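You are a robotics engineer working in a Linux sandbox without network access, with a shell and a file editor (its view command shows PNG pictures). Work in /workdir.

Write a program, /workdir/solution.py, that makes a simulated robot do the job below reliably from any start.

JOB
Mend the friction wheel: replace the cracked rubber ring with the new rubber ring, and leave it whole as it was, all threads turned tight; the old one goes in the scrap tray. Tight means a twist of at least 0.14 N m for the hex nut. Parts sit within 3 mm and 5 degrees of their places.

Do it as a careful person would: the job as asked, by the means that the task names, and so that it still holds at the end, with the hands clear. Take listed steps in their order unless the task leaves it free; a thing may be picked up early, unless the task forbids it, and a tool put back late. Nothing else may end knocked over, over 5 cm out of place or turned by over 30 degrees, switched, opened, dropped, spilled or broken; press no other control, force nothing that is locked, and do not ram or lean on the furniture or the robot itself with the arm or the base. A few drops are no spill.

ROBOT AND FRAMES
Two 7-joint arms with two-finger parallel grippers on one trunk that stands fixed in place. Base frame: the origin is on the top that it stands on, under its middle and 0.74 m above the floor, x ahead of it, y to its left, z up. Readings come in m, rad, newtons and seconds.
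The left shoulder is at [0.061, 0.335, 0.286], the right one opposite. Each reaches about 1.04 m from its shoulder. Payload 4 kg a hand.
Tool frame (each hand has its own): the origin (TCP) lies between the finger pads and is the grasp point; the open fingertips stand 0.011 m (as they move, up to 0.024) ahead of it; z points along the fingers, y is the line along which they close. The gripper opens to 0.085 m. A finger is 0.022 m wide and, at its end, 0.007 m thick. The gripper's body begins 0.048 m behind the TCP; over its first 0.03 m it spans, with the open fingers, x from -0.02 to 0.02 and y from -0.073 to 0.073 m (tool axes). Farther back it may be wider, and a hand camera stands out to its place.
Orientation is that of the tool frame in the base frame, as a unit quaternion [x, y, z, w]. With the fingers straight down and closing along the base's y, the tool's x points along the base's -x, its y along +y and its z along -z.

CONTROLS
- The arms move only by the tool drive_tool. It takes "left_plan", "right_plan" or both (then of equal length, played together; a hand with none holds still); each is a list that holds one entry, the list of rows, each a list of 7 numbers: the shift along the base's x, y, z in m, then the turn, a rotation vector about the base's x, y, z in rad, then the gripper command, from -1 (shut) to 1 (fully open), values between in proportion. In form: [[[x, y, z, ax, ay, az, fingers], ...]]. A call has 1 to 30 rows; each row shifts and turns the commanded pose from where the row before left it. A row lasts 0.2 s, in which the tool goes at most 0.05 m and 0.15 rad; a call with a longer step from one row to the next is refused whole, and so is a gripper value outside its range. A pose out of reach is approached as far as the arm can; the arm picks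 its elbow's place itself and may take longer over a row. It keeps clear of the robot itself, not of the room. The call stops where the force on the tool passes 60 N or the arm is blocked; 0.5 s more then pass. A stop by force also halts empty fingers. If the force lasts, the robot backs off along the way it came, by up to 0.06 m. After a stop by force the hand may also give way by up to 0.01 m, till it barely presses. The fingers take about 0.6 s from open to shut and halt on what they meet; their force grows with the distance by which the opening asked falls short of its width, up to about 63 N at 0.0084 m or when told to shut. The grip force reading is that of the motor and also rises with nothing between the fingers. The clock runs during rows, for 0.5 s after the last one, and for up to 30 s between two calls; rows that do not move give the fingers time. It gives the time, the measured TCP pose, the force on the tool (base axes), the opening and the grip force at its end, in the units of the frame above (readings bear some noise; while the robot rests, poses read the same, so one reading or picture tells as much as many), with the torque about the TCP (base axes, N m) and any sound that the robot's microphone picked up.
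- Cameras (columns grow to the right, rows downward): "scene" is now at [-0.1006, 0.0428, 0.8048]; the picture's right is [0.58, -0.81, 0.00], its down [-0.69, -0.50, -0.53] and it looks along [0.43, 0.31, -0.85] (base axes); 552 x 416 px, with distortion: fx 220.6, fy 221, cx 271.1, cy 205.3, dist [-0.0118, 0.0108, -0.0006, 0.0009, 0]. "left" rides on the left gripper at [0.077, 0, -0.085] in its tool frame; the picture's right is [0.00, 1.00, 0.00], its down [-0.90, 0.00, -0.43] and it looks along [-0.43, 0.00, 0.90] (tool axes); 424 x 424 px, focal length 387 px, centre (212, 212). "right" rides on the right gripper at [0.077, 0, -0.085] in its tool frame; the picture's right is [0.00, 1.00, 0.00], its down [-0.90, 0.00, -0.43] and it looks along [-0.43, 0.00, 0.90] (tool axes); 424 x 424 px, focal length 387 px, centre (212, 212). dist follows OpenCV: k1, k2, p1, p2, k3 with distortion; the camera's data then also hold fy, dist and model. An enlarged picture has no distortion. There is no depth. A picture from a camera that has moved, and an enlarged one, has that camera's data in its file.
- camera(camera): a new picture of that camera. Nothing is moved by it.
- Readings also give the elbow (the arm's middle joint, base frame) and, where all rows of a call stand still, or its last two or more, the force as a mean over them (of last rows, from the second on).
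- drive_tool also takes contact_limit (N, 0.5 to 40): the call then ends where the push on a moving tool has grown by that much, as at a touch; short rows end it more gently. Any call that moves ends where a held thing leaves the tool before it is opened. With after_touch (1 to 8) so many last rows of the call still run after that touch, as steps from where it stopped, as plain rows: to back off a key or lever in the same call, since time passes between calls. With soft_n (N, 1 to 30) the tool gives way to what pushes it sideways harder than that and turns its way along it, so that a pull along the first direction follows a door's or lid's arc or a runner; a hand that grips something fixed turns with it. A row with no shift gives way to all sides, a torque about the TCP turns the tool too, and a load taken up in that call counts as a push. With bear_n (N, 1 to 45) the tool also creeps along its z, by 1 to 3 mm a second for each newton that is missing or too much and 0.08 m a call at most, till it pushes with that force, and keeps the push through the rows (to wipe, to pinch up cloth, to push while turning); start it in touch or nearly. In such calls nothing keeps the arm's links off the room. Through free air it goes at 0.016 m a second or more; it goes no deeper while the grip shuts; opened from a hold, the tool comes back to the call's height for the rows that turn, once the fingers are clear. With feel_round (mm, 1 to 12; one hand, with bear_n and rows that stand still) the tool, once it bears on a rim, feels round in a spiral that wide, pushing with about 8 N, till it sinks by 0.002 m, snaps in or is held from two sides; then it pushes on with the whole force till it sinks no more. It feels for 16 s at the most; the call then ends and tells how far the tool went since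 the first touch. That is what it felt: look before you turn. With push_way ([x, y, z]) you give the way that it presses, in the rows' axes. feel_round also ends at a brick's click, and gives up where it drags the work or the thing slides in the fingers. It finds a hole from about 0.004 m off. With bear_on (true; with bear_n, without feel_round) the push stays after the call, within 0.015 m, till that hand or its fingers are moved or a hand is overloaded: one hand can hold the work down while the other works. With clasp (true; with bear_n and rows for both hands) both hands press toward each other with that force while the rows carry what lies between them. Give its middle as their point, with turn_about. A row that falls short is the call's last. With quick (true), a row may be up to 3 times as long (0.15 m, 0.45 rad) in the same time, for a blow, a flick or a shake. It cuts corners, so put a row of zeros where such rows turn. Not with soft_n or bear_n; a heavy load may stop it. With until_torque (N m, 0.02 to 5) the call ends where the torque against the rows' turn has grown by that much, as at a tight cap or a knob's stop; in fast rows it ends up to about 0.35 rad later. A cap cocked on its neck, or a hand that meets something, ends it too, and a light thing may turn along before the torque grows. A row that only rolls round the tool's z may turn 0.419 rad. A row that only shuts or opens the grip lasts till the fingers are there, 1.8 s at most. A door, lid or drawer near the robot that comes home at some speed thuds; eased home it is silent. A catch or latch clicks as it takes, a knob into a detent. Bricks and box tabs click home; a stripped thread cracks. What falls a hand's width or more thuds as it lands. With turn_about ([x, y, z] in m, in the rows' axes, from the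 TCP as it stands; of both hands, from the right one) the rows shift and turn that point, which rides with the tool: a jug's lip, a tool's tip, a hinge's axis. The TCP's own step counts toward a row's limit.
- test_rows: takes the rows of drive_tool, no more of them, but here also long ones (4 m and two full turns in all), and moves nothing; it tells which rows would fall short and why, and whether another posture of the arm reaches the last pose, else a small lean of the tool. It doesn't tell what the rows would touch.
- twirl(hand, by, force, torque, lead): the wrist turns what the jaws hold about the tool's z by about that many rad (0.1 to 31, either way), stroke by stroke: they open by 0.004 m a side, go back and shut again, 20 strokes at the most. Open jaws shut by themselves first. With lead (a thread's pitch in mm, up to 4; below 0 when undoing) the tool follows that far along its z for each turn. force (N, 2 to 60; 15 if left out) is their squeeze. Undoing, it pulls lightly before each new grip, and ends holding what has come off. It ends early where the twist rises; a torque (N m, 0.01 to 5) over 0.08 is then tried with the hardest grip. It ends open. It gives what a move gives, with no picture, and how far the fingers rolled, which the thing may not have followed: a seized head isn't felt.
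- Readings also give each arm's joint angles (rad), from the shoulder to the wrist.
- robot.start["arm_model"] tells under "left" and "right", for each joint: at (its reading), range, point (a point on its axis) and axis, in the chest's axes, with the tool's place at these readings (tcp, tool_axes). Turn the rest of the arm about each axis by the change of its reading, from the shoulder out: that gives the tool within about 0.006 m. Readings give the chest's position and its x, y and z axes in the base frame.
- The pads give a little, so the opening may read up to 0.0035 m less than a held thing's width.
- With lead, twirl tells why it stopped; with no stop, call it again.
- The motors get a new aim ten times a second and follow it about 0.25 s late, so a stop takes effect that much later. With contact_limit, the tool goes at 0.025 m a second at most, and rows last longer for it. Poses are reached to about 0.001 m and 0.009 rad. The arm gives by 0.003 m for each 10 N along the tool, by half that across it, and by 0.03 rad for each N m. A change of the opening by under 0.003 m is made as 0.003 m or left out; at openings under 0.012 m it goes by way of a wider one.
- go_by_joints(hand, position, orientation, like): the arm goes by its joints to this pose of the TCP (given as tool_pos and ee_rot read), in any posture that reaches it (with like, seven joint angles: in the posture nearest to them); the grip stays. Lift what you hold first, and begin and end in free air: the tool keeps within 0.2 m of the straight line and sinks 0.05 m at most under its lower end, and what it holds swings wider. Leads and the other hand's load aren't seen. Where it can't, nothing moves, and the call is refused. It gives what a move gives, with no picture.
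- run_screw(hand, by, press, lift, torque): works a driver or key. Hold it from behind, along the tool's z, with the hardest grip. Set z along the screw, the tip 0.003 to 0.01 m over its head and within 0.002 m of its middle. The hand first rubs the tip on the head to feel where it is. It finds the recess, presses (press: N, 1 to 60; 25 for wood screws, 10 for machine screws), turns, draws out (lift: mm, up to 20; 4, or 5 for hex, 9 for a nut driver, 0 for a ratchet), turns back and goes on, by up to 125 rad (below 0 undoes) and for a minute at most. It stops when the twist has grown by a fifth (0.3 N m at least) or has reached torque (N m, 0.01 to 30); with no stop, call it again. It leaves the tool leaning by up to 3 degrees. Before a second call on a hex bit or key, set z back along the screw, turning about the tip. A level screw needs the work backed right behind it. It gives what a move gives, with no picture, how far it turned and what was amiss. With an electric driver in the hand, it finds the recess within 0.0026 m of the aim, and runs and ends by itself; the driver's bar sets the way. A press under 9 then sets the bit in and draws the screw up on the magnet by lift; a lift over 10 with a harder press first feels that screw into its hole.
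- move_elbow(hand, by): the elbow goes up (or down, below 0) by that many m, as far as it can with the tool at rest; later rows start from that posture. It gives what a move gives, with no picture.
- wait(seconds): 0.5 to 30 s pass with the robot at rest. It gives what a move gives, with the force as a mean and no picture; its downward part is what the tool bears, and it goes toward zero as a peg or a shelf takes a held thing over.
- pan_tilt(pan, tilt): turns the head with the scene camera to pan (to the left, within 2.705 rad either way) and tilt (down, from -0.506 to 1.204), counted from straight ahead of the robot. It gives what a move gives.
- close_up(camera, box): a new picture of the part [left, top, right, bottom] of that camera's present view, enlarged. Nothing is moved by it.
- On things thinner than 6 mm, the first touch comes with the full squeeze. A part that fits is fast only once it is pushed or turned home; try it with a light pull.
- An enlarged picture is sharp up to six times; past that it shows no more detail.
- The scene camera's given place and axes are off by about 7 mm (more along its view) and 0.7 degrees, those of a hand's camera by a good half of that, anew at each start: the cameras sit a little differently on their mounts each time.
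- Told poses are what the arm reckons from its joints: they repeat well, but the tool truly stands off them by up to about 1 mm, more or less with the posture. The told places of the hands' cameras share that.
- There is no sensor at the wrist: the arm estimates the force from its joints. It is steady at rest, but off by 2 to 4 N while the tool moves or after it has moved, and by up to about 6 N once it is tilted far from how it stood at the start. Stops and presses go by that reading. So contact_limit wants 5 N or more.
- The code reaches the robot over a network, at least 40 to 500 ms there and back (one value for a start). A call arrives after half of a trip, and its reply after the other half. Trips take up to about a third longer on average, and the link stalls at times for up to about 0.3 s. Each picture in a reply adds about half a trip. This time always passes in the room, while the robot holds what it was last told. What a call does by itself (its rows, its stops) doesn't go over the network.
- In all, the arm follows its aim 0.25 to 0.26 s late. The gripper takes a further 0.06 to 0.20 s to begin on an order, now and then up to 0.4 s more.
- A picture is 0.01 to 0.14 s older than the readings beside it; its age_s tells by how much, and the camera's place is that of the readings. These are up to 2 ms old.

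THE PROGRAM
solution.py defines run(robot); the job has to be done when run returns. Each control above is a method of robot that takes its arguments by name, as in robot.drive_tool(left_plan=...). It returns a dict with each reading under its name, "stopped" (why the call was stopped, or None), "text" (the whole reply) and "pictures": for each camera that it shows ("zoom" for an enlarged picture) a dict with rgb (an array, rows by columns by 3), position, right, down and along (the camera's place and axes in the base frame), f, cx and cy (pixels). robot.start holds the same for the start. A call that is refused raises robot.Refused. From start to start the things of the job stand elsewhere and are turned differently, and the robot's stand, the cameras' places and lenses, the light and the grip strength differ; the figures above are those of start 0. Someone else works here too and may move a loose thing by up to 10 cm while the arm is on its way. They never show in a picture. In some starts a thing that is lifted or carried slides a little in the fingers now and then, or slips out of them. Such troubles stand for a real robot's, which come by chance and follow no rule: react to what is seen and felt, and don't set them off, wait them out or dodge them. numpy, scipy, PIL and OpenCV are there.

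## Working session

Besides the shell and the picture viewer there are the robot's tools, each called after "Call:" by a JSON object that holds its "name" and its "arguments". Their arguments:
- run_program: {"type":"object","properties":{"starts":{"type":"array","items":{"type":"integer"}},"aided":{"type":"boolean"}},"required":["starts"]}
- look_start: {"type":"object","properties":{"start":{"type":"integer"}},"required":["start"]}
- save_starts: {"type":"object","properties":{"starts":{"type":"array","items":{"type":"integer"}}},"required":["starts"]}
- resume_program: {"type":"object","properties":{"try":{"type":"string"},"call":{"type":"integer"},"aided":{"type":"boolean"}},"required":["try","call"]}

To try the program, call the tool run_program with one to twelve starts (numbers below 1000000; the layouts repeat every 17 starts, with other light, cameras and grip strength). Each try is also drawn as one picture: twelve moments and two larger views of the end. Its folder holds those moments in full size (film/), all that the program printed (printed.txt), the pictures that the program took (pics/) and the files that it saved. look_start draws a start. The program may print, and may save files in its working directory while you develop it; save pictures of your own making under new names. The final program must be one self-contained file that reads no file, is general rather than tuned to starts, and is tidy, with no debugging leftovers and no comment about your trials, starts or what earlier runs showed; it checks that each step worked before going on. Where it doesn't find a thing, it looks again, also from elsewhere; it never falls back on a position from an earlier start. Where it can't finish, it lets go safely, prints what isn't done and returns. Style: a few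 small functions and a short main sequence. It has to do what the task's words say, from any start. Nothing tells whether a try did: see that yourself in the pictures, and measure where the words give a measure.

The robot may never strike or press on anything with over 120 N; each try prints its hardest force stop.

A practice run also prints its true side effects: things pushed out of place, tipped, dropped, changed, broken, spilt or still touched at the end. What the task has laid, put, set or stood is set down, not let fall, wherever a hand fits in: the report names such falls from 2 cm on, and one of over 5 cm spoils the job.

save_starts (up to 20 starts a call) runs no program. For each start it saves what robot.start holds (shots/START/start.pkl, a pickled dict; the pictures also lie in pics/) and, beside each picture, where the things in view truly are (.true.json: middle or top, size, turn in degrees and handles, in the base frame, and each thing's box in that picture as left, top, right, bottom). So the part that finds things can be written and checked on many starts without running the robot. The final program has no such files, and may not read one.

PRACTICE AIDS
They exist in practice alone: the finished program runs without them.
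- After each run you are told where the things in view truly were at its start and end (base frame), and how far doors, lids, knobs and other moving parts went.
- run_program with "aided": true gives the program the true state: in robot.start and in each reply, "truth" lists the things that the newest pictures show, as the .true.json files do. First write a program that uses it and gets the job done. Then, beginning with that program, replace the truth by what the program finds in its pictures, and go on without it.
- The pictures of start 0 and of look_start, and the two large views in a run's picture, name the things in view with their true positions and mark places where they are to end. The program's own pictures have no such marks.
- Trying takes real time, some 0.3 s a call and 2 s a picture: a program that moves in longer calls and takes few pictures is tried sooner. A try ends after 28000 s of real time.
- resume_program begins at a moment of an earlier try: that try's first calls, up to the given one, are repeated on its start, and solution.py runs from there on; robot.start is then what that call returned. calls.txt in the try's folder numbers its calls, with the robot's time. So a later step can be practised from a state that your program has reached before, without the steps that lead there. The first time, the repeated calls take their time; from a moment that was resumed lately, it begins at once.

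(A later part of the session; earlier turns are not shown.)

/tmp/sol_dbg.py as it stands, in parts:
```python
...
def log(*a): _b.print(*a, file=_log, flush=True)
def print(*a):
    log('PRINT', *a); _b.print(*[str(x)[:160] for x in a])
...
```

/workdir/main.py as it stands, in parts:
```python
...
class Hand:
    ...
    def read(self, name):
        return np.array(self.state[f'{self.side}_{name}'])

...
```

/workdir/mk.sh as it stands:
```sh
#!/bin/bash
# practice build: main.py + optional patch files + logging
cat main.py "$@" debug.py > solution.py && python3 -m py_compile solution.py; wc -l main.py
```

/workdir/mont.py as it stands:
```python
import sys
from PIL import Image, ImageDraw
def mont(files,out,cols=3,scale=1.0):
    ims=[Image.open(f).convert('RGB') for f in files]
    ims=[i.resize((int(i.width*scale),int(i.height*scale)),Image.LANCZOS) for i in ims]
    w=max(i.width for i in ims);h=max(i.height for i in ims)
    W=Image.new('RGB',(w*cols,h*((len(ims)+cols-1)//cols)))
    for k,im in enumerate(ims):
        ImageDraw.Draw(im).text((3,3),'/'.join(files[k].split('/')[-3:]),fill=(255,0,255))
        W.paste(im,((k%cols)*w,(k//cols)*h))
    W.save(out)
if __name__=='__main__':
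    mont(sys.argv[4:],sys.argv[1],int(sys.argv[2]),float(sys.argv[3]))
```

```bash
cd /workdir; for r in 052_start21 053_start22 054_start24; do echo == $r; grep -E "PRINT|FALLEN.*close|>> take|<< put|break_loose" runs/$r/log.txt | cut -c1-190; done
```

```text
== 052_start21
FALLEN 4 wrench lie0 close 0.18 [ 0.199  -0.026  -0.0078] [-87.   0.] 0s [([0.1, -0.05, 0.028], 30.0, 67)]
FALLEN 5 wrench lie1 close 0.36 [ 0.1419 -0.0252  0.0151] [-149.  -15.] 5s [([0.1, -0.05, 0.028], 30.0, 67)]
FALLEN 6 wrench lie2 close 0.64 [ 0.1385 -0.0269  0.0021] [-150.  -25.] 3s [([0.1, -0.05, 0.028], 30.0, 67)]
>> take  left wrench 6.2832 -0.3840 [ 0.101  -0.0488  0.    ] y-150 l-22 t=198
<< put  left  -> -0.0009
FALLEN 10 wrench lie0 close 0.26 [ 0.2478 -0.2111 -0.0026] [-19.   0.] 0s [([0.363, -0.22, 0.028], 180.0, 67)]
FALLEN 11 wrench lie1 close 0.33 [ 0.3108 -0.2227  0.0152] [  1. -19.] 5s [([0.363, -0.22, 0.028], 180.0, 67)]
FALLEN 12 wrench lie2 close 0.63 [ 0.3114 -0.2208  0.0105] [ -0. -22.] 3s [([0.363, -0.22, 0.028], 180.0, 67)]
>> take  left wrench 3.1416 1.1345 [ 0.3114 -0.2208  0.0105] y-180 l-3 t=278
<< put  left  -> -0.0021
FALLEN 16 wrench lie0 close 0.77 [ 0.3378  0.2185 -0.0053] [-90.   0.] 0s [([0.34, 0.218, 0.051], 90.0, 0)]
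FALLEN 17 wrench lie1 close 0.26 [0.3164 0.1655 0.0599] [ 79. -34.] 4s [([0.34, 0.218, 0.051], 90.0, 0)]
FALLEN 18 wrench lie2 close 0.36 [0.3537 0.185  0.0245] [102. -29.] 3s [([0.34, 0.218, 0.051], 90.0, 0)]
>> take  right wrench 0.0000 0.4363 [0.3389 0.2175 0.    ] y-90 l25 t=388
>> break_loose  right 0 t=405
<< put  right  -> -0.0011
<< break_loose  right 0 -> True
>> break_loose  right 1 t=422
<< put  right  -> 0.0005
<< break_loose  right 1 -> True
>> break_loose  right 2 t=466
<< put  right  -> 0.0005
<< break_loose  right 2 -> True
<< put  right  -> 0.0008
PRINT Giving up, as ENOUGH. Not done: take the wheel apart, change the ring, put the wheel together, tighten the nuts
== 053_start22
FALLEN 4 wrench lie0 close 0.36 [ 0.2685 -0.3892  0.0098] [-91.   0.] 0s [([0.273, -0.434, 0.028], 4.0, 67)]
FALLEN 5 wrench lie1 close 0.38 [ 0.3215 -0.43    0.0088] [-177.  -16.] 5s [([0.273, -0.434, 0.028], 4.0, 67)]
FALLEN 6 wrench lie2 close 0.72 [ 0.3223 -0.4301  0.0097] [-175.  -23.] 3s [([0.273, -0.434, 0.028], 4.0, 67)]
>> take  right wrench 3.1416 0.3840 [ 0.2781 -0.4336  0.    ] y5 l22 t=217
<< put  right  -> -0.0002
FALLEN 10 wrench lie0 close 0.21 [ 0.3005 -0.2566 -0.0027] [-19.   0.] 0s [([0.34, -0.245, 0.028], 90.0, 67)]
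FALLEN 11 wrench lie1 close 0.34 [ 0.3429 -0.1962  0.018 ] [-93. -13.] 5s [([0.34, -0.245, 0.028], 90.0, 67)]
FALLEN 12 wrench lie2 close 0.64 [ 0.3401 -0.1994  0.0066] [-90. -24.] 2s [([0.34, -0.245, 0.028], 90.0, 67)]
>> take  left wrench 0.0000 -1.1345 [ 0.3401 -0.1994  0.0066] y-90 l1 t=307
<< put  left  -> 0.0025
FALLEN 16 wrench lie0 close 0.75 [ 0.3428 -0.2451 -0.002 ] [-60.   0.] 0s [([0.343, -0.245, 0.051], 120.0, 0)]
FALLEN 17 wrench lie1 close 0.36 [ 0.2948 -0.2733  0.0162] [ 30. -53.] 5s [([0.343, -0.245, 0.051], 120.0, 0)]
FALLEN 18 wrench lie2 close 0.39 [ 0.3201 -0.2038  0.0395] [-61. -11.] 3s [([0.343, -0.245, 0.051], 120.0, 0)]
>> take  right wrench 3.1416 0.4363 [ 0.3426 -0.2447  0.    ] y119 l25 t=410
>> break_loose  right 0 t=424
<< put  right  -> -0.0001
<< break_loose  right 0 -> True
>> break_loose  right 1 t=472
<< put  right  -> -0.0001
<< break_loose  right 1 -> True
>> break_loose  right 2 t=516
<< put  right  -> 0.0000
<< break_loose  right 2 -> True
<< put  right  -> 0.0348
<< put  right  -> 0.0065
>> take  right wrench 3.1416 0.4363 [ 0.3415 -0.2415  0.    ] y89 l25 t=612
<< put  right  -> 0.0348
PRINT Giving up, as ENOUGH. Not done: take the wheel apart, change the ring, put the wheel together, tighten the nuts
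== 054_start24
FALLEN 4 wrench lie0 close 0.33 [ 0.2803 -0.3063 -0.0014] [-67.   0.] 0s [([0.308, -0.321, 0.028], 60.0, 67)]
FALLEN 5 wrench lie1 close 0.31 [ 0.3377 -0.2801  0.0172] [-124.  -17.] 5s [([0.308, -0.321, 0.028], 60.0, 67)]
FALLEN 6 wrench lie2 close 0.59 [ 0.3285 -0.278   0.0077] [-118.  -23.] 3s [([0.308, -0.321, 0.028], 60.0, 67)]
>> take  left wrench 6.2832 -0.3840 [ 0.308  -0.3171  0.    ] y-118 l-22 t=182
<< put  left  -> -0.0021
FALLEN 10 wrench lie0 close 0.32 [ 0.2389 -0.2514 -0.0095] [-51.   0.] 0s [([0.345, -0.22, 0.028], -180.0, 67)]
FALLEN 11 wrench lie1 close 0.35 [ 0.2738 -0.2291  0.0499] [-95. -24.] 5s [([0.345, -0.22, 0.028], -180.0, 67)]
FALLEN 12 wrench lie2 close 0.58 [ 0.2952 -0.22    0.0111] [ -1. -22.] 3s [([0.345, -0.22, 0.028], -180.0, 67)]
>> take  left wrench 0.0000 -1.1345 [ 0.2952 -0.22    0.0111] y-1 l3 t=268
<< put  left  -> -0.0007
FALLEN 16 wrench lie0 close 0.73 [ 0.3393 -0.2221 -0.0015] [-60.   0.] 0s [([0.34, -0.223, 0.051], 120.0, 0)]
FALLEN 17 wrench lie1 close 0.36 [ 0.279  -0.2559  0.0466] [ 29. -39.] 5s [([0.34, -0.223, 0.051], 120.0, 0)]
FALLEN 18 wrench lie2 close 0.39 [ 0.3178 -0.1833  0.0366] [-61. -14.] 3s [([0.34, -0.223, 0.051], 120.0, 0)]
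>> take  right wrench 3.1416 0.4363 [ 0.3392 -0.2216  0.    ] y119 l25 t=367
>> break_loose  right 0 t=381
<< put  right  -> -0.0002
<< break_loose  right 0 -> True
>> break_loose  right 1 t=399
<< put  right  -> -0.0002
<< break_loose  right 1 -> True
>> break_loose  right 2 t=415
<< put  right  -> 0.0000
<< break_loose  right 2 -> False
<< put  right  -> -0.0001
>> take  right wrench 3.1416 0.4363 [ 0.339  -0.1988  0.    ] y120 l25 t=470
>> break_loose  right 2 t=480
<< put  right  -> 0.0000
<< break_loose  right 2 -> True
<< put  right  -> 0.0320
<< put  right  -> 0.0000
>> take  right wrench 3.1416 0.4363 [ 0.3385 -0.1989  0.    ] y120 l25 t=571
<< put  right  -> 0.0002
PRINT Giving up, as ENOUGH. Not done: take the wheel apart, change the ring, put the wheel together, tighten the nuts
```

```bash
cd /workdir && awk '/break_loose  right 2 -> True/{f=1} f' runs/053_start22/log.txt | cut -c1-200 | head -80
```

```text
<< break_loose  right 2 -> True
   #143 drive r t=567 tip [ 0.0633 -0.1774  0.0913] y107 l25 w0.0155 g57 F [-1  2  0] q [ 1.   0.3 -0.8 -0.1]  
   #144 drive r t=571 tip [ 0.0641 -0.1763  0.0408] y107 l25 w0.0155 g58 F [-1  1  0] q [ 1.1  0.4 -0.8 -0.2] contact_limit=7 stopped in row 14 (right hand): the force on the tool changed by as mu
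   #145 drive r t=572 tip [ 0.0643 -0.1774  0.0437] y107 l25 w0.0155 g58 F [-1  2 -2] q [ 1.1  0.4 -0.8 -0.2]  
   #146 drive r t=573 tip [ 0.0639 -0.1752  0.0408] y107 l25 w0.0155 g58 F [-1  2  1] q [ 1.1  0.4 -0.8 -0.3] contact_limit=7 stopped in row 5 (right hand): the force on the tool changed by as muc
   #147 drive r t=574 tip [ 0.0643 -0.1758  0.0434] y107 l25 w0.0155 g58 F [-1  2  0] q [ 1.1  0.4 -0.8 -0.2]  
<< put  right  -> 0.0348
   #148 drive r t=592 tip [ 0.0703 -0.176   0.0407] y107 l24 w0.0155 g58 F [-1  5  4] q [ 1.1  0.4 -0.8 -0.2] feel_round=10 bear_n=8 
   #149 drive r t=594 tip [ 0.0704 -0.1776  0.0587] y107 l25 w0.0155 g58 F [-1  2 -2] q [ 1.   0.4 -0.8 -0.2] contact_limit=20 
>> set_aside  right  t=594
<< spots wrench ['right'] 6 [ 0.36 -0.3   0.  ]
   #151 drive r t=597 tip [ 0.3405 -0.241   0.0909] y90 l25 w0.0160 g58 F [-2  4 -1] q [ 0.3  0.4 -0.4  0.5]  
   #152 drive r t=602 tip [ 0.3399 -0.2396  0.0065] y90 l25 w0.0160 g58 F [-3  2  1] q [ 0.4  0.5 -0.4  0.3] contact_limit=7 stopped in row 21 (right hand): the force on the tool changed by as mu
   #153 drive r t=603 tip [ 0.3396 -0.2398  0.0093] y90 l25 w0.0160 g58 F [-3  2 -1] q [ 0.4  0.5 -0.4  0.3]  
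   #154 drive r t=605 tip [ 0.3408 -0.2397  0.0065] y90 l25 w0.0160 g58 F [-2  3  0] q [ 0.4  0.5 -0.4  0.3] contact_limit=7 stopped in row 5 (right hand): the force on the tool changed by as muc
   #155 drive r t=606 tip [ 0.3401 -0.2393  0.0091] y90 l25 w0.0160 g58 F [-1  3 -1] q [ 0.4  0.5 -0.4  0.4]  
<< put  right  -> 0.0065
   #156 drive r t=608 tip [ 0.3399 -0.2506  0.1282] y90 l25 w0.0405 g0 F [-1  2  0] q [ 0.4  0.4 -0.4  0.5]  
<< release  right -> None
   #157 camera right ('hex nut', [0.217, -0.35, 0.055], 160.0, 0) ('hex nut', [0.217, -0.29, 0.055], -180.0, 0) ('socket ', [0.339, -0.242, 0.051], 90.0, 2)
<< sight  wrench  -> True [ 0.3415 -0.2415  0.     -1.5869  0.    ]
<< set_aside  right  -> None
>> search  wrench stand t=608
>> find  wrench stand t=608
   #159 drive r t=612 tip [ 0.0639 -0.111   0.1706] y90 l25 w0.0405 g0 F [0 4 0] q [ 1.   0.4 -0.7 -0.2]  
   #160 camera right ('hex nut', [0.165, -0.32, 0.055], -180.0, 0) ('socket ', [0.339, -0.243, 0.051], 90.0, 0)
<< sight  wrench stand  0.6000 -> True [ 0.0682 -0.1864  0.     -1.2518  0.    ]
<< find  wrench stand -> 
<< search  wrench stand -> None
<< choose_grip  right wrench  -> (3.1416 0.4363 [ 0.3415 -0.2415  0.    ] y89 l25)
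>> take  right wrench 3.1416 0.4363 [ 0.3415 -0.2415  0.    ] y89 l25 t=612
   #163 drive r t=616 tip [ 0.342  -0.2522  0.1272] y89 l25 w0.0405 g0 F [-2  4  1] q [ 0.4  0.4 -0.4  0.5]  
   #164 camera right
<< sight  wrench  -> True [ 0.3413 -0.2443  0.     -1.5865  0.    ]
   #165 drive r t=620 tip [ 0.3408 -0.2442 -0.0004] y89 l25 w0.0405 g0 F [0 3 1] q [ 0.4  0.6 -0.3  0.3] contact_limit=7 
   #166 drive r t=622 tip [ 0.3402 -0.2436 -0.0001] y89 l25 w0.0155 g58 F [0 3 1] q [ 0.4  0.6 -0.3  0.3]  
   #167 drive r t=624 tip [ 0.3416 -0.2435  0.0302] y89 l25 w0.0155 g58 F [-2  1 -1] q [ 0.4  0.5 -0.4  0.4] contact_limit=20 
<< take  right wrench 3.1416 0.4363 [ 0.3415 -0.2415  0.    ] y89 l25 -> True
   #169 drive r t=628 tip [ 0.0673 -0.1862  0.0906] y108 l25 w0.0155 g57 F [-2  3 -2] q [ 1.   0.2 -0.8 -0.1]  
   #170 drive r t=631 tip [ 0.0685 -0.1866  0.0409] y108 l25 w0.0155 g58 F [-3  4  1] q [ 1.1  0.4 -0.8 -0.2] contact_limit=7 stopped in row 14 (right hand): the force on the tool changed by as mu
   #171 drive r t=632 tip [ 0.0687 -0.1865  0.0437] y108 l25 w0.0155 g58 F [-2  4  0] q [ 1.1  0.4 -0.8 -0.2]  
   #172 drive r t=634 tip [ 0.0678 -0.1863  0.0408] y108 l25 w0.0155 g58 F [-2  3  2] q [ 1.1  0.4 -0.8 -0.2] contact_limit=7 stopped in row 5 (right hand): the force on the tool changed by as muc
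   #173 drive r t=635 tip [ 0.068  -0.1861  0.0435] y108 l25 w0.0155 g57 F [-1  3  0] q [ 1.1  0.4 -0.8 -0.2]  
<< put  right  -> 0.0348
   #174 drive r t=657 tip [ 0.069  -0.1853  0.0092] y111 l24 w0.0155 g58 F [-3  5  8] q [ 1.1  0.5 -0.7 -0.3] feel_round=10 bear_n=8 
   #175 drive r t=660 tip [ 0.0742 -0.1951  0.1255] y111 l25 w0.0405 g0 F [-1  3  0] q [ 1.1  0.3 -0.8 -0.1]  
<< release  right -> None
<< bring  wrench    -> None
PRINT Giving up, as ENOUGH. Not done: take the wheel apart, change the ring, put the wheel together, tighten the nuts
   #176 drive r t=662 tip [ 0.0744 -0.1952  0.1755] y111 l25 w0.0485 g0 F [-2  2  1] q [ 1.   0.2 -0.8  0. ]  
>> park  right t=662
   #177 drive r t=669 tip [ 0.166  -0.68    0.1692] y0 l-0 w0.0853 g0 F [-1  3  2] q [-0.9  0.3  0.5  1.5]  
<< park  right -> None
END t=669 calls 177 tests 39
```

View /workdir/runs/053_start22/film.png

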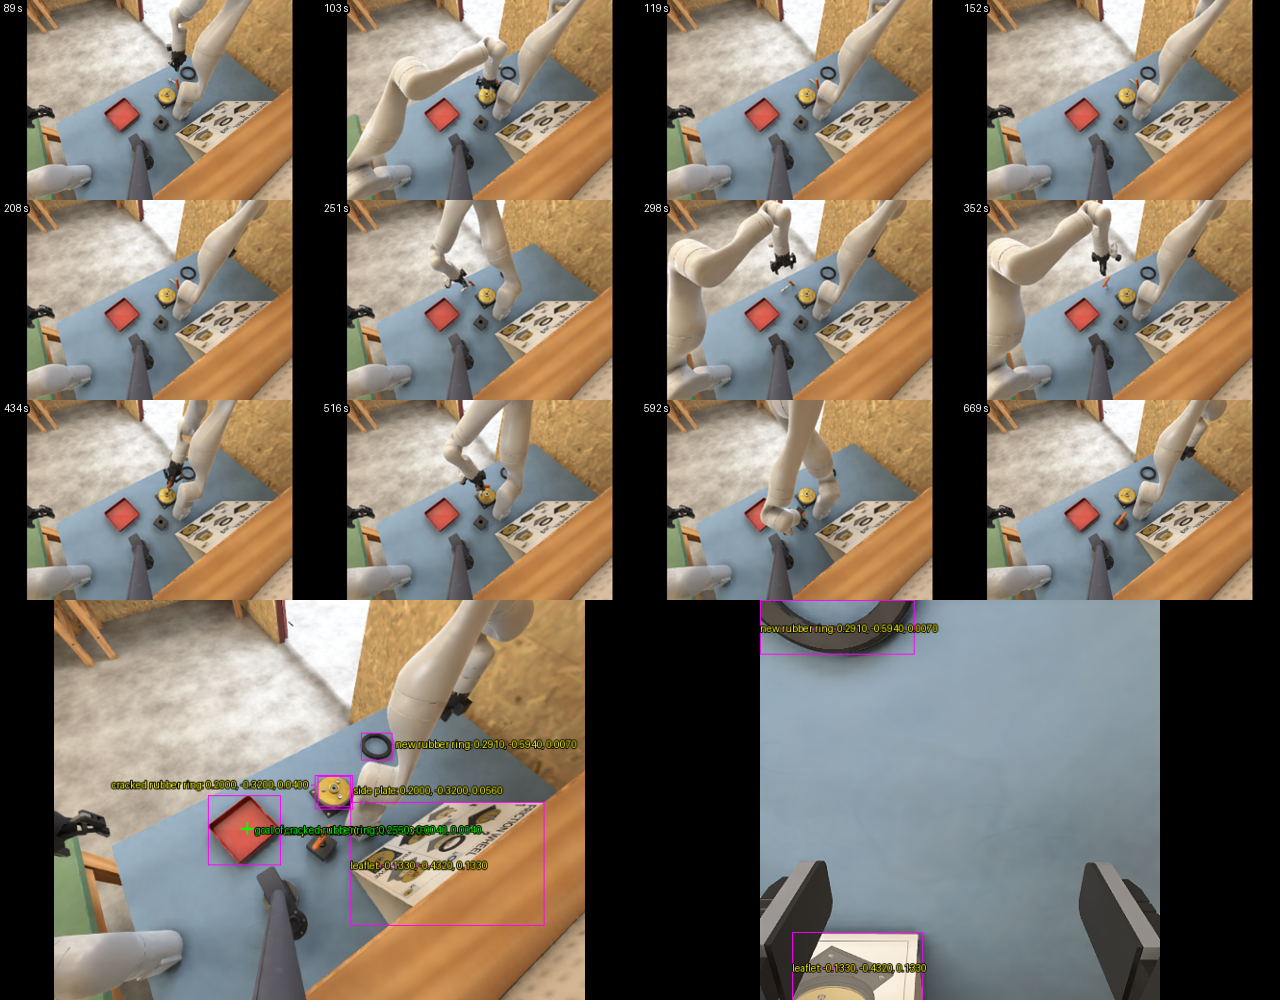

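```bash
cd /workdir && cp main.py main_v7.py && ./mk.sh && cat > ends.py <<'E'
import sys,re,glob
for d in sorted(glob.glob('runs/%s_start*'%sys.argv[1])):
    try: L=open(d+'/log.txt').read().split('\n')
    except: L=open(d+'/printed.txt').read().split('\n')
    print(d, [l[:90] for l in L if l.startswith(('PRINT','END','Trace'))])
E
cat last.sh
```

```text
1196 main.py
#!/bin/bash
d=$(ls -d runs/* | sort | tail -1); echo $d; cut -c1-${1:-300} $d/log.txt
python3 mont.py pics/m.png 4 ${2:-0.8} $(ls $d/pics/*.png | grep -v /000_ | tail -${3:-12}) 2>/dev/null
```

Call:
{"name": "run_program", "arguments": {"starts": [325,326,327,328,329,330,331,332,333,334,335,336]}}

```text
start 325: the program ran to its end; ended at 1853 s after 651 calls; force stops 0; side effects: none; picture: runs/055_start325/film.png
truly, at the start (base frame, m): new rubber ring middle [0.248, -0.514, 0.007], turned 108.0 degrees; side plate middle [0.2, -0.32, 0.056], turned 90.0 degrees; cracked rubber ring middle [0.2, -0.32, 0.04], turned 90.0 degrees; scrap top [0.278, -0.074, 0.004], turned 113.0 degrees; scrap tray middle [0.278, -0.074, 0.015], turned 113.0 degrees
truly, at the end (base frame, m): new rubber ring middle [0.201, -0.32, 0.04], turned -125.0 degrees; side plate middle [0.2, -0.32, 0.055], turned 90.0 degrees; hex nut middle [0.165, -0.32, 0.055], turned 77.0 degrees; cracked rubber ring middle [0.278, -0.072, 0.011], turned 52.0 degrees; scrap top [0.278, -0.074, 0.004], turned 113.0 degrees
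Trying again: the right arm stopped: stopped in row 4 (right hand): the held thing left the tool; the commanded pose is now the measured one
The wheel is mended.

start 326: the program ran to its end; ended at 1473 s after 571 calls; force stops 0; side effects: none; picture: runs/055_start326/film.png
truly, at the start (base frame, m): new rubber ring middle [0.195, -0.504, 0.007], turned -45.0 degrees; side plate middle [0.2, -0.32, 0.056], turned 90.0 degrees; cracked rubber ring middle [0.2, -0.32, 0.04], turned 90.0 degrees; scrap top [0.282, -0.014, 0.004], turned 118.0 degrees; scrap tray middle [0.282, -0.014, 0.015], turned 118.0 degrees
truly, at the end (base frame, m): new rubber ring middle [0.201, -0.32, 0.04], turned -87.0 degrees; side plate middle [0.2, -0.321, 0.055], turned 90.0 degrees; hex nut middle [0.165, -0.32, 0.055], turned 77.0 degrees; cracked rubber ring middle [0.279, -0.014, 0.011], turned 147.0 degrees; scrap top [0.282, -0.014, 0.004], turned 118.0 degrees; leaflet middle [-0.111, -0.439, 0.133], turned 94.0 degrees; scrap tray middle [0.282, -0.014, 0.015], turned 118.0 degrees
The wheel is mended.

start 327: the program ran to its end; ended at 1568 s after 606 calls; force stops 0; side effects: none; picture: runs/055_start327/film.png
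truly, at the start (base frame, m): new rubber ring middle [0.19, -0.375, 0.007], turned -178.0 degrees; side plate middle [0.2, -0.22, 0.056], turned 90.0 degrees; hex nut middle [0.165, -0.22, 0.055], turned 90.0 degrees; cracked rubber ring middle [0.2, -0.22, 0.04], turned 90.0 degrees; scrap top [0.302, -0.017, 0.004], turned 93.0 degrees; scrap tray middle [0.302, -0.017, 0.015], turned 93.0 degrees
truly, at the end (base frame, m): new rubber ring middle [0.201, -0.22, 0.04], turned -177.0 degrees; side plate middle [0.2, -0.22, 0.055], turned 90.0 degrees; hex nut middle [0.165, -0.22, 0.055], turned 79.0 degrees; cracked rubber ring middle [0.302, -0.018, 0.011], turned -167.0 degrees; scrap top [0.302, -0.017, 0.004], turned 93.0 degrees; scrap tray middle [0.302, -0.017, 0.015], turned 93.0 degrees
The wheel is mended.

start 328: the program ran to its end; ended at 1569 s after 568 calls; force stops 0; side effects: none; picture: runs/055_start328/film.png
truly, at the start (base frame, m): new rubber ring middle [0.291, -0.594, 0.007], turned 103.0 degrees; side plate middle [0.2, -0.32, 0.056], turned 90.0 degrees; cracked rubber ring middle [0.2, -0.32, 0.04], turned 90.0 degrees; scrap top [0.255, -0.004, 0.004], turned 101.0 degrees; scrap tray middle [0.255, -0.004, 0.015], turned 101.0 degrees
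truly, at the end (base frame, m): new rubber ring middle [0.201, -0.32, 0.04], turned -101.0 degrees; side plate middle [0.2, -0.32, 0.055], turned 90.0 degrees; hex nut middle [0.165, -0.32, 0.055], turned 78.0 degrees; cracked rubber ring middle [0.253, -0.002, 0.011], turned 131.0 degrees; scrap top [0.255, -0.004, 0.004], turned 101.0 degrees; leaflet middle [-0.133, -0.432, 0.133], turned 90.0 degrees; scrap tray middle [0.255, -0.004, 0.015], turned 101.0 degrees
The wheel is mended.

start 329: the program ran to its end; ended at 1675 s after 652 calls; force stops 0; side effects: none; picture: runs/055_start329/film.png
truly, at the start (base frame, m): new rubber ring middle [0.315, 0.055, 0.007], turned 58.0 degrees; side plate middle [0.15, 0.13, 0.056], turned 90.0 degrees; cracked rubber ring middle [0.15, 0.13, 0.04], turned 90.0 degrees; scrap top [0.234, 0.346, 0.004], turned 86.0 degrees
truly, at the end (base frame, m): new rubber ring middle [0.315, 0.055, 0.007], turned 58.0 degrees; side plate middle [0.15, 0.13, 0.056], turned 90.0 degrees; hex nut middle [0.115, 0.13, 0.055], turned 157.0 degrees; hex nut middle [0.168, 0.16, 0.055], turned 90.0 degrees; cracked rubber ring middle [0.15, 0.13, 0.04], turned 90.0 degrees; scrap top [0.234, 0.346, 0.004], turned 86.0 degrees; scrap tray middle [0.234, 0.346, 0.015], turned 86.0 degrees; wrench stand middle [0.002, 0.2, 0.019], turned 88.0 degrees; socket wrench middle [0.16, -0.019, 0.051], turned 120.0 degrees
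Trying again: the right arm reaches no place for the wrench
Trying again: the grip on the wrench failed
The wrench is not back in its stand: the work on the wrench keeps going wrong
Trying again: the grip on the second nut failed
Trying again: the left arm stopped: stopped in row 27 (left hand): the held thing left the tool; the commanded pose is now the measured one
Giving up, as the second nut does not turn. Not done: take the wheel apart, change the ring, put the wheel together, tighten the nuts

start 330: the program ran to its end; ended at 1507 s after 598 calls; force stops 0; side effects: none; picture: runs/055_start330/film.png
truly, at the start (base frame, m): new rubber ring middle [0.277, -0.495, 0.007], turned -22.0 degrees; side plate middle [0.2, -0.27, 0.056], turned 90.0 degrees; hex nut middle [0.165, -0.27, 0.055], turned 90.0 degrees; cracked rubber ring middle [0.2, -0.27, 0.04], turned 90.0 degrees; scrap top [0.194, 0.059, 0.004], turned 72.0 degrees
truly, at the end (base frame, m): new rubber ring middle [0.201, -0.27, 0.04], turned 116.0 degrees; side plate middle [0.2, -0.27, 0.055], turned 90.0 degrees; hex nut middle [0.165, -0.27, 0.055], turned 83.0 degrees; cracked rubber ring middle [0.193, 0.058, 0.011], turned 81.0 degrees; scrap top [0.194, 0.059, 0.004], turned 72.0 degrees; scrap tray middle [0.194, 0.059, 0.015], turned 72.0 degrees
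The wheel is mended.

start 331: the program ran to its end; ended at 1669 s after 615 calls; force stops 0; side effects: none; picture: runs/055_start331/film.png
truly, at the start (base frame, m): new rubber ring middle [0.321, -0.415, 0.007], turned 73.0 degrees; side plate middle [0.2, -0.32, 0.056], turned 90.0 degrees; cracked rubber ring middle [0.2, -0.32, 0.04], turned 90.0 degrees; scrap top [0.278, -0.138, 0.004], turned 83.0 degrees; scrap tray middle [0.278, -0.138, 0.015], turned 83.0 degrees
truly, at the end (base frame, m): new rubber ring middle [0.2, -0.319, 0.04], turned 4.0 degrees; side plate middle [0.2, -0.32, 0.055], turned 90.0 degrees; hex nut middle [0.165, -0.32, 0.055], turned 81.0 degrees; hex nut middle [0.217, -0.35, 0.055], turned 81.0 degrees; hex nut middle [0.217, -0.29, 0.055], turned 83.0 degrees; cracked rubber ring middle [0.279, -0.137, 0.011], turned 23.0 degrees; scrap top [0.278, -0.138, 0.004], turned 83.0 degrees
Trying again: the left arm stopped: out of reach
The wheel is mended.

start 332: the program ran to its end; ended at 1644 s after 601 calls; force stops 0; side effects: none; picture: runs/055_start332/film.png
truly, at the start (base frame, m): new rubber ring middle [0.297, -0.513, 0.007], turned 99.0 degrees; side plate middle [0.2, -0.32, 0.056], turned 90.0 degrees; cracked rubber ring middle [0.2, -0.32, 0.04], turned 90.0 degrees; scrap top [0.22, -0.026, 0.004], turned 79.0 degrees; scrap tray middle [0.22, -0.026, 0.015], turned 79.0 degrees
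truly, at the end (base frame, m): new rubber ring middle [0.201, -0.32, 0.04], turned -110.0 degrees; side plate middle [0.201, -0.32, 0.055], turned 90.0 degrees; hex nut middle [0.165, -0.32, 0.055], turned 76.0 degrees; cracked rubber ring middle [0.223, -0.024, 0.011], turned 109.0 degrees; scrap top [0.22, -0.026, 0.004], turned 79.0 degrees; scrap tray middle [0.22, -0.026, 0.015], turned 79.0 degrees
The wheel is mended.

start 333: the program ran to its end; ended at 2128 s after 743 calls; force stops 0; side effects: none; picture: runs/055_start333/film.png
truly, at the start (base frame, m): new rubber ring middle [0.208, 0.237, 0.007], turned 96.0 degrees; side plate middle [0.15, 0.07, 0.056], turned -90.0 degrees; hex nut middle [0.185, 0.07, 0.055], turned -90.0 degrees; hex nut middle [0.133, 0.1, 0.055], turned -90.0 degrees; cracked rubber ring middle [0.15, 0.07, 0.04], turned -90.0 degrees; scrap top [0.07, -0.179, 0.004], turned -88.0 degrees; leaflet middle [0.449, 0.081, 0.133], turned -88.0 degrees; socket wrench middle [0.255, -0.139, 0.057], turned -63.0 degrees; wrench stand middle [0.255, -0.139, 0.019], turned -63.0 degrees
truly, at the end (base frame, m): new rubber ring middle [0.15, 0.069, 0.04], turned 69.0 degrees; side plate middle [0.15, 0.07, 0.055], turned -90.0 degrees; hex nut middle [0.132, 0.1, 0.055], turned -98.0 degrees; cracked rubber ring middle [0.07, -0.18, 0.011], turned -25.0 degrees; scrap top [0.07, -0.179, 0.004], turned -88.0 degrees; socket wrench middle [0.255, -0.14, 0.057], turned -63.0 degrees; wrench stand middle [0.255, -0.139, 0.019], turned -63.0 degrees; scrap tray middle [0.07, -0.179, 0.015], turned -88.0 degrees; leaflet middle [0.449, 0.081, 0.133], turned -88.0 degrees
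Trying again: the grip on the third nut failed
Trying again: the grip on the third nut failed
The wheel is mended.

start 334: the program ran to its end; ended at 1532 s after 616 calls; force stops 0; side effects: none; picture: runs/055_start334/film.png
truly, at the start (base frame, m): new rubber ring middle [0.213, -0.559, 0.007], turned 103.0 degrees; side plate middle [0.2, -0.32, 0.056], turned 90.0 degrees; hex nut middle [0.165, -0.32, 0.055], turned 90.0 degrees; hex nut middle [0.217, -0.35, 0.055], turned 90.0 degrees; hex nut middle [0.217, -0.29, 0.055], turned 90.0 degrees; cracked rubber ring middle [0.2, -0.32, 0.04], turned 90.0 degrees; scrap top [0.306, -0.093, 0.004], turned 88.0 degrees; scrap tray middle [0.306, -0.093, 0.015], turned 88.0 degrees
truly, at the end (base frame, m): new rubber ring middle [0.201, -0.319, 0.04], turned 158.0 degrees; side plate middle [0.201, -0.32, 0.055], turned 90.0 degrees; hex nut middle [0.165, -0.32, 0.055], turned 82.0 degrees; hex nut middle [0.217, -0.35, 0.055], turned 86.0 degrees; hex nut middle [0.217, -0.29, 0.055], turned 84.0 degrees; cracked rubber ring middle [0.305, -0.093, 0.011], turned -173.0 degrees; scrap top [0.306, -0.093, 0.004], turned 88.0 degrees; leaflet middle [-0.123, -0.415, 0.133], turned 89.0 degrees
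The wheel is mended.

start 335: the program ran to its end; ended at 1393 s after 574 calls; force stops 0; side effects: none; picture: runs/055_start335/film.png
truly, at the start (base frame, m): new rubber ring middle [0.309, -0.401, 0.007], turned 178.0 degrees; side plate middle [0.2, -0.22, 0.056], turned 90.0 degrees; cracked rubber ring middle [0.2, -0.22, 0.04], turned 90.0 degrees; scrap top [0.288, 0.053, 0.004], turned 115.0 degrees; scrap tray middle [0.288, 0.053, 0.015], turned 115.0 degrees
truly, at the end (base frame, m): new rubber ring middle [0.2, -0.22, 0.04], turned 79.0 degrees; side plate middle [0.201, -0.22, 0.055], turned 91.0 degrees; hex nut middle [0.165, -0.22, 0.055], turned 65.0 degrees; cracked rubber ring middle [0.29, 0.052, 0.011], turned 35.0 degrees; scrap top [0.288, 0.053, 0.004], turned 115.0 degrees; scrap tray middle [0.288, 0.053, 0.015], turned 115.0 degrees
The wheel is mended.

start 336: the program ran to its end; ended at 1569 s after 595 calls; force stops 0; side effects: none; picture: runs/055_start336/film.png
truly, at the start (base frame, m): new rubber ring middle [0.198, 0.299, 0.007], turned -74.0 degrees; side plate middle [0.15, 0.07, 0.056], turned -90.0 degrees; cracked rubber ring middle [0.15, 0.07, 0.04], turned -90.0 degrees; scrap top [0.038, -0.167, 0.004], turned -88.0 degrees; leaflet middle [0.454, 0.241, 0.133], turned -99.0 degrees; socket wrench middle [0.248, -0.062, 0.057], turned -94.0 degrees; wrench stand middle [0.248, -0.062, 0.019], turned -94.0 degrees
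truly, at the end (base frame, m): new rubber ring middle [0.149, 0.07, 0.04], turned -11.0 degrees; side plate middle [0.15, 0.07, 0.055], turned -90.0 degrees; hex nut middle [0.185, 0.07, 0.055], turned -97.0 degrees; hex nut middle [0.132, 0.1, 0.055], turned -97.0 degrees; hex nut middle [0.133, 0.04, 0.055], turned -99.0 degrees; cracked rubber ring middle [0.037, -0.169, 0.011], turned -119.0 degrees; scrap top [0.038, -0.167, 0.004], turned -88.0 degrees; socket wrench middle [0.248, -0.062, 0.057], turned -94.0 degrees; wrench stand middle [0.248, -0.062, 0.019], turned -94.0 degrees; leaflet middle [0.454, 0.241, 0.133], turned -99.0 degrees; scrap tray middle [0.038, -0.167, 0.015], turned -88.0 degrees
Trying again: the grip on the third nut failed
The wheel is mended.
```

```bash
cd /workdir; grep -vE "^   #|test:" runs/055_start329/log.txt | cut -c1-180 | head -150
```

```text
<< sight  wheel  -> False
>> park  right t=6
<< park  right -> None
>> park  left t=18
<< park  left -> None
<< sight  wheel  0.6000 -> True [0.1508 0.1307 0.     0.0004 0.    ]
<< calibrate  left -> None [ 0.1495  0.1293  0.     -1.0472  0.    ] [-0.9938  3.4267  1.8454 -3.2242  2.8855  1.268 ]
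>> park  left t=46
<< park  left -> None
<< calibrate  right -> None [ 0.1508  0.1283  0.     -1.0504  0.    ] [-2.1219 -0.4734  1.3145 -0.4623  4.1448  0.6021]
<< sight  scrap tray  -> True [ 0.2334  0.3456  0.     -0.0849  0.    ]
<< sight  new ring  -> True [ 0.3124  0.0536  0.     -0.1269  0.    ]
<< sight  wrench  -> True [ 0.0026  0.1999  0.006  -1.6003  0.    ]
>> bring  wrench    t=64
<< choose_grip  right wrench  -> None
<< spots wrench ['left', 'right'] 6 [ 0.16 -0.02  0.  ]
>> park  right t=64
<< park  right -> None
<< choose_grip  left wrench  -> (0.0000 0.4363 [0.0026 0.1999 0.006 ] y-92 l25)
>> take  left wrench 0.0000 0.4363 [0.0026 0.1999 0.006 ] y-92 l25 t=75
<< sight  wrench  -> True [ 0.0018  0.1994  0.006  -1.6025  0.    ]
<< take  left wrench 0.0000 0.4363 [0.0026 0.1999 0.006 ] y-92 l25 -> True
>> set_aside  left  t=90
<< spots wrench ['left', 'right'] 6 [ 0.16 -0.02  0.  ]
<< put  left  -> -0.0001
<< release  left -> None
<< sight  wrench  -> True [ 0.1594 -0.0198  0.     -1.0557  0.    ]
<< set_aside  left  -> None
>> park  left t=100
<< park  left -> None
<< choose_grip  right wrench  -> (3.1416 0.4363 [ 0.1594 -0.0198  0.    ] y120 l25)
>> take  right wrench 3.1416 0.4363 [ 0.1594 -0.0198  0.    ] y120 l25 t=105
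<< sight  wrench  -> True [ 0.1605 -0.0222  0.     -1.05    0.    ]
<< take  right wrench 3.1416 0.4363 [ 0.1594 -0.0198  0.    ] y120 l25 -> True
>> break_loose  right 0 t=119
<< put  right  -> -0.0003
<< break_loose  right 0 -> True
>> break_loose  right 1 t=134
<< put  right  -> 0.0001
<< break_loose  right 1 -> True
>> break_loose  right 2 t=153
<< put  right  -> 0.0026
<< break_loose  right 2 -> True
PRINT Trying again: the right arm reaches no place for the wrench
>> recover  wrench t=172
>> set_aside  right  t=174
<< spots wrench ['right'] 6 [ 0.16 -0.02  0.  ]
<< put  right  -> 0.0031
<< release  right -> None
<< sight  wrench  -> True [ 0.1602 -0.0223  0.     -2.0881  0.    ]
<< set_aside  right  -> None
<< recover  wrench -> None
<< choose_grip  right wrench  -> None
<< spots wrench ['left', 'right'] 6 [ 0.16 -0.02  0.  ]
>> park  right t=187
<< park  right -> None
<< choose_grip  left wrench  -> (0.0000 0.4363 [ 0.1602 -0.0223  0.    ] y-120 l25)
>> take  left wrench 0.0000 0.4363 [ 0.1602 -0.0223  0.    ] y-120 l25 t=193
<< sight  wrench  -> True [ 0.1597 -0.0207  0.     -2.086   0.    ]
<< take  left wrench 0.0000 0.4363 [ 0.1602 -0.0223  0.    ] y-120 l25 -> True
>> set_aside  left  t=208
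<< spots wrench ['left', 'right'] 6 [ 0.16 -0.02  0.  ]
<< put  left  -> -0.0001
<< release  left -> None
<< sight  wrench  -> True [ 0.1584 -0.019   0.     -1.0519  0.    ]
<< set_aside  left  -> None
>> park  left t=216
<< park  left -> None
<< choose_grip  right wrench  -> None
<< spots wrench ['left', 'right'] 6 [ 0.16 -0.02  0.  ]
>> park  right t=221
<< park  right -> None
<< choose_grip  left wrench  -> (0.0000 0.4363 [ 0.1584 -0.019   0.    ] y-60 l25)
>> take  left wrench 0.0000 0.4363 [ 0.1584 -0.019   0.    ] y-60 l25 t=221
<< sight  wrench  -> True [ 0.1582 -0.019   0.     -1.0508  0.    ]
<< take  left wrench 0.0000 0.4363 [ 0.1584 -0.019   0.    ] y-60 l25 -> True
>> set_aside  left  t=236
<< spots wrench ['left', 'right'] 6 [ 0.16 -0.02  0.  ]
<< put  left  -> 0.0001
<< release  left -> None
<< sight  wrench  -> True [ 0.1598 -0.0198  0.     -1.0517  0.    ]
<< set_aside  left  -> None
>> park  left t=242
<< park  left -> None
<< choose_grip  right wrench  -> None
<< spots wrench ['left', 'right'] 6 [ 0.16 -0.02  0.  ]
>> park  right t=247
<< park  right -> None
<< choose_grip  left wrench  -> (0.0000 0.4363 [ 0.1598 -0.0198  0.    ] y-60 l25)
>> take  left wrench 0.0000 0.4363 [ 0.1598 -0.0198  0.    ] y-60 l25 t=247
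<< sight  wrench  -> True [ 0.1595 -0.0197  0.     -1.0504  0.    ]
<< take  left wrench 0.0000 0.4363 [ 0.1598 -0.0198  0.    ] y-60 l25 -> True
>> set_aside  left  t=262
<< spots wrench ['left', 'right'] 6 [ 0.16 -0.02  0.  ]
<< put  left  -> 0.0003
<< release  left -> None
<< sight  wrench  -> True [ 0.1596 -0.0194  0.     -1.062   0.    ]
<< set_aside  left  -> None
>> park  left t=268
<< park  left -> None
<< choose_grip  right wrench  -> None
<< spots wrench ['left', 'right'] 6 [ 0.16 -0.02  0.  ]
>> park  right t=273
<< park  right -> None
<< choose_grip  left wrench  -> (0.0000 0.4363 [ 0.1596 -0.0194  0.    ] y-61 l25)
>> take  left wrench 0.0000 0.4363 [ 0.1596 -0.0194  0.    ] y-61 l25 t=273
<< sight  wrench  -> True [ 0.1595 -0.0195  0.     -1.061   0.    ]
<< take  left wrench 0.0000 0.4363 [ 0.1596 -0.0194  0.    ] y-61 l25 -> True
>> set_aside  left  t=288
<< spots wrench ['left', 'right'] 6 [ 0.16 -0.02  0.  ]
<< put  left  -> 0.0072
<< release  left -> None
<< sight  wrench  -> True [ 0.1727 -0.0472  0.     -1.1175  0.    ]
<< set_aside  left  -> None
>> park  left t=297
<< park  left -> None
<< choose_grip  right wrench  -> None
<< spots wrench ['left', 'right'] 6 [ 0.16 -0.02  0.  ]
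>> park  right t=302
<< park  right -> None
<< choose_grip  left wrench  -> (0.0000 0.4363 [ 0.1727 -0.0472  0.    ] y-64 l25)
>> take  left wrench 0.0000 0.4363 [ 0.1727 -0.0472  0.    ] y-64 l25 t=302
<< sight  wrench  -> True [ 0.1763 -0.0514  0.     -1.0369  0.    ]
PRINT Trying again: the grip on the wrench failed
>> recover  wrench t=314
<< recover  wrench -> None
>> search  wrench t=316
FALLEN 1 wrench lie0 far 0.00 [ 0.1483 -0.0035 -0.0279] [-76.   0.] 1s []
FALLEN 2 wrench lie1 far 0.38 [0.235  0.0291 0.0582] [-167.   25.] 23s []
FALLEN 3 wrench lie2 far 0.35 [ 0.2556 -0.0053  0.0475] [-168.   -4.] 13s []
FALLEN 4 wrench lie0 far 0.13 [ 0.1785 -0.0318  0.0276] [-50.   0.] 1s []
FALLEN 5 wrench lie1 far 0.32 [ 0.2994 -0.0076  0.0191] [25. 11.] 23s []
FALLEN 6 wrench lie2 far 0.32 [ 0.2829 -0.0001  0.0058] [  6. -16.] 13s []
FALLEN 7 wrench lie0 far 0.18 [0.1503 0.0503 0.0748] [-18.   0.] 1s []
FALLEN 8 wrench lie1 far 0.40 [0.1655 0.0768 0.0044] [-112.  -13.] 23s []
FALLEN 9 wrench lie2 far 0.38 [0.1598 0.0725 0.005 ] [ 32. -43.] 12s []
FALLEN 10 wrench lie0 close 0.31 [ 0.1441  0.0875 -0.0106] [-14.   0.] 0s []
FALLEN 11 wrench lie1 close 0.33 [0.1998 0.073  0.0428] [-178.   -3.] 5s []
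FALLEN 12 wrench lie2 close 0.61 [0.1097 0.0636 0.0067] [-60. -24.] 3s []
<< search  wrench -> None
<< spots wrench ['left', 'right'] 6 [ 0.16 -0.02  0.  ]
<< choose_grip  left wrench  -> (0.0000 -0.4363 [0.1097 0.0636 0.0067] y-60 l41)
>> take  left wrench 0.0000 -0.4363 [0.1097 0.0636 0.0067] y-60 l41 t=435
<< take  left wrench 0.0000 -0.4363 [0.1097 0.0636 0.0067] y-60 l41 -> True
>> set_aside  left  t=457
<< spots wrench ['left', 'right'] 6 [ 0.16 -0.02  0.  ]
<< put  left  -> -0.0003
<< release  left -> None
<< set_aside  left  -> None
>> search  wrench t=468
```

View /workdir/runs/055_start329/film.png

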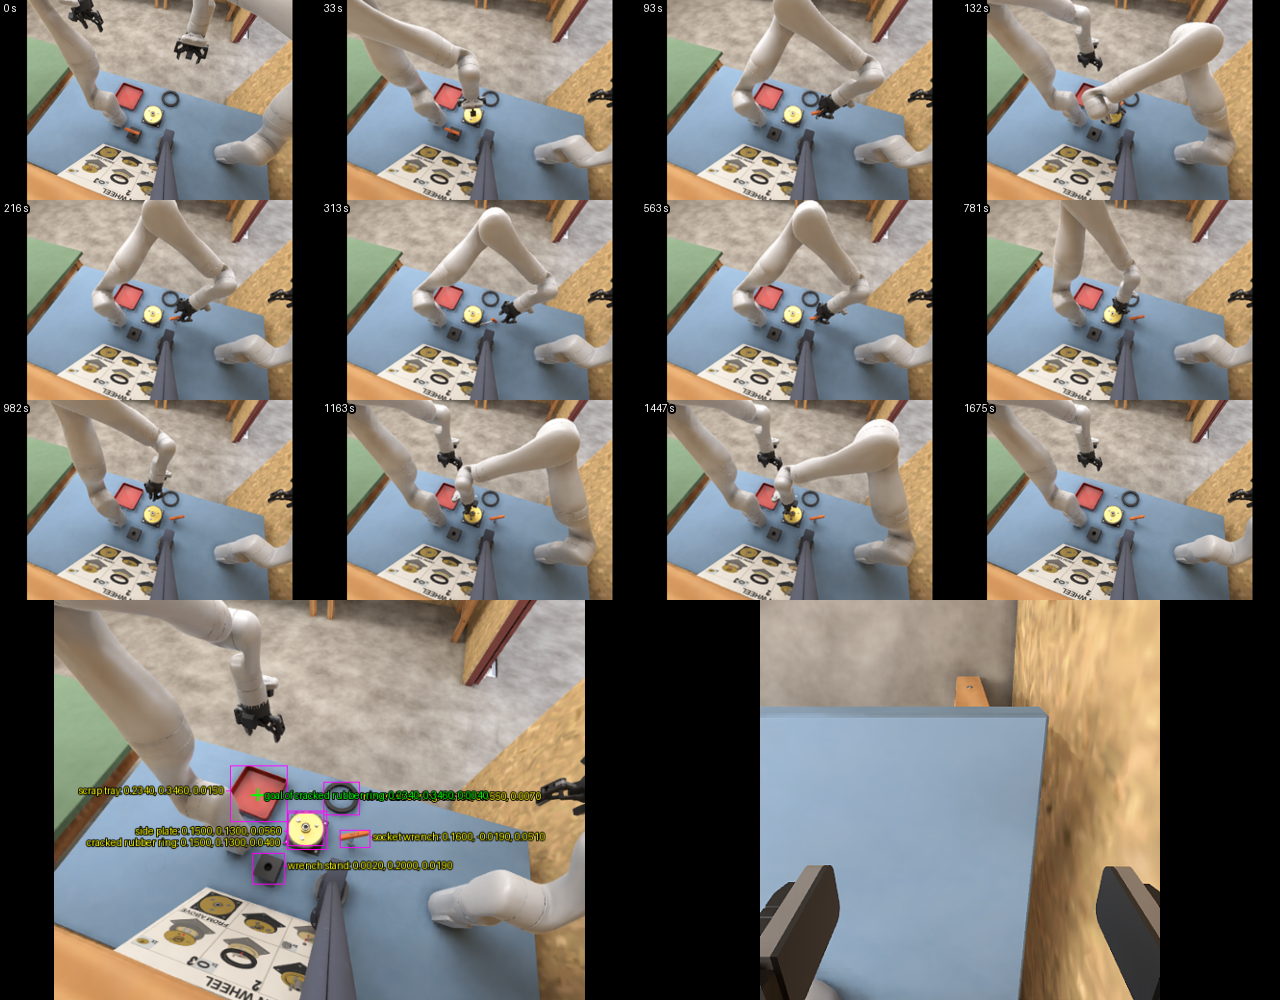

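```bash
cd /workdir && ls runs/055_start329/pics | head -8; python3 mont.py /tmp/m.png 2 1.3 runs/055_start329/pics/000_scene.png $(ls runs/055_start329/pics/*scene.png | sed -n 2p); cat runs/055_start329/pics/000_scene.json | head -30; cat vtest4.py | head -40
```

```text
000_left.json
000_left.png
000_right.json
000_right.png
000_scene.json
000_scene.png
009_scene.json
009_scene.png
{"position": [-0.0967, 0.0205, 0.7985], "right": [0.3072, -0.9516, 0.0], "down": [-0.8494, -0.2742, -0.451], "along": [0.4292, 0.1385, -0.8925], "f": 257.5, "cx": 271.1, "cy": 205.3, "fy": 258.0, "dist": [-0.0118, 0.0108, -0.0006, 0.0009, 0], "model": "radial", "age_s": 0.042}from vtest import *
import json,glob
from PIL import Image
def pv(f):
    p={k:np.array(v) if isinstance(v,list) else v for k,v in json.load(open(f[:-4]+'.json')).items()}; p['rgb']=np.array(Image.open(f).convert('RGB')); return View(p)
OLD=Shape('old',0.006,0,0.063,0.014,rim(STEEL,0.063,0.002,0.012),rim(STEEL,-0.046,0.002,0.012))
SCR=Shape('scr',0.006,0,0.063,0.014,rim((-2,2,0),0.063,0.002,0.012),rim((-2,2,0),-0.046,0.002,0.012))
ims=[]
for f,sh,c,z,r in (('018_start12/pics/108_left.png',NUT,(0.315,-0.11),0,0.1),('018_start12/pics/161_left.png',NUT,(0.27,-0.11),0,0.02),('018_start12/pics/209_left.png',NUT,(0.225,-0.11),0,0.02),('018_start12/pics/221_left.png',PLATE,(0.33,-0.22),0,0.1),
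   ('020_start12/pics/243_left.png',SCR,(0.288,0.053),0.004,0.03),('020_start12/pics/267_left.png',RING,(0.2,-0.22),0.033,0.03),('020_start12/pics/258_left.png',RING,(0.3,-0.4),0.03,0.06),('018_start12/pics/216_left.png',PLATE,(0.2,-0.22),0.075,0.03)):
    v=pv('runs/'+f); p,sc=search(v,sh,np.r_[c,z,0,0,0],r); q,_=fit([v],sh,p)
    print(f,'%.2f %.2f'%(sc,contrast(v,sh,q,np.zeros((1,3)),sh.grain/2)[0]),q[:3],math.degrees(q[3])); ims.append(draw(v,sh,q,1))
cv2.imwrite('pics/m.png',np.vstack([np.hstack(ims[k:k+4]) for k in range(0,len(ims),4)])[...,::-1])
```

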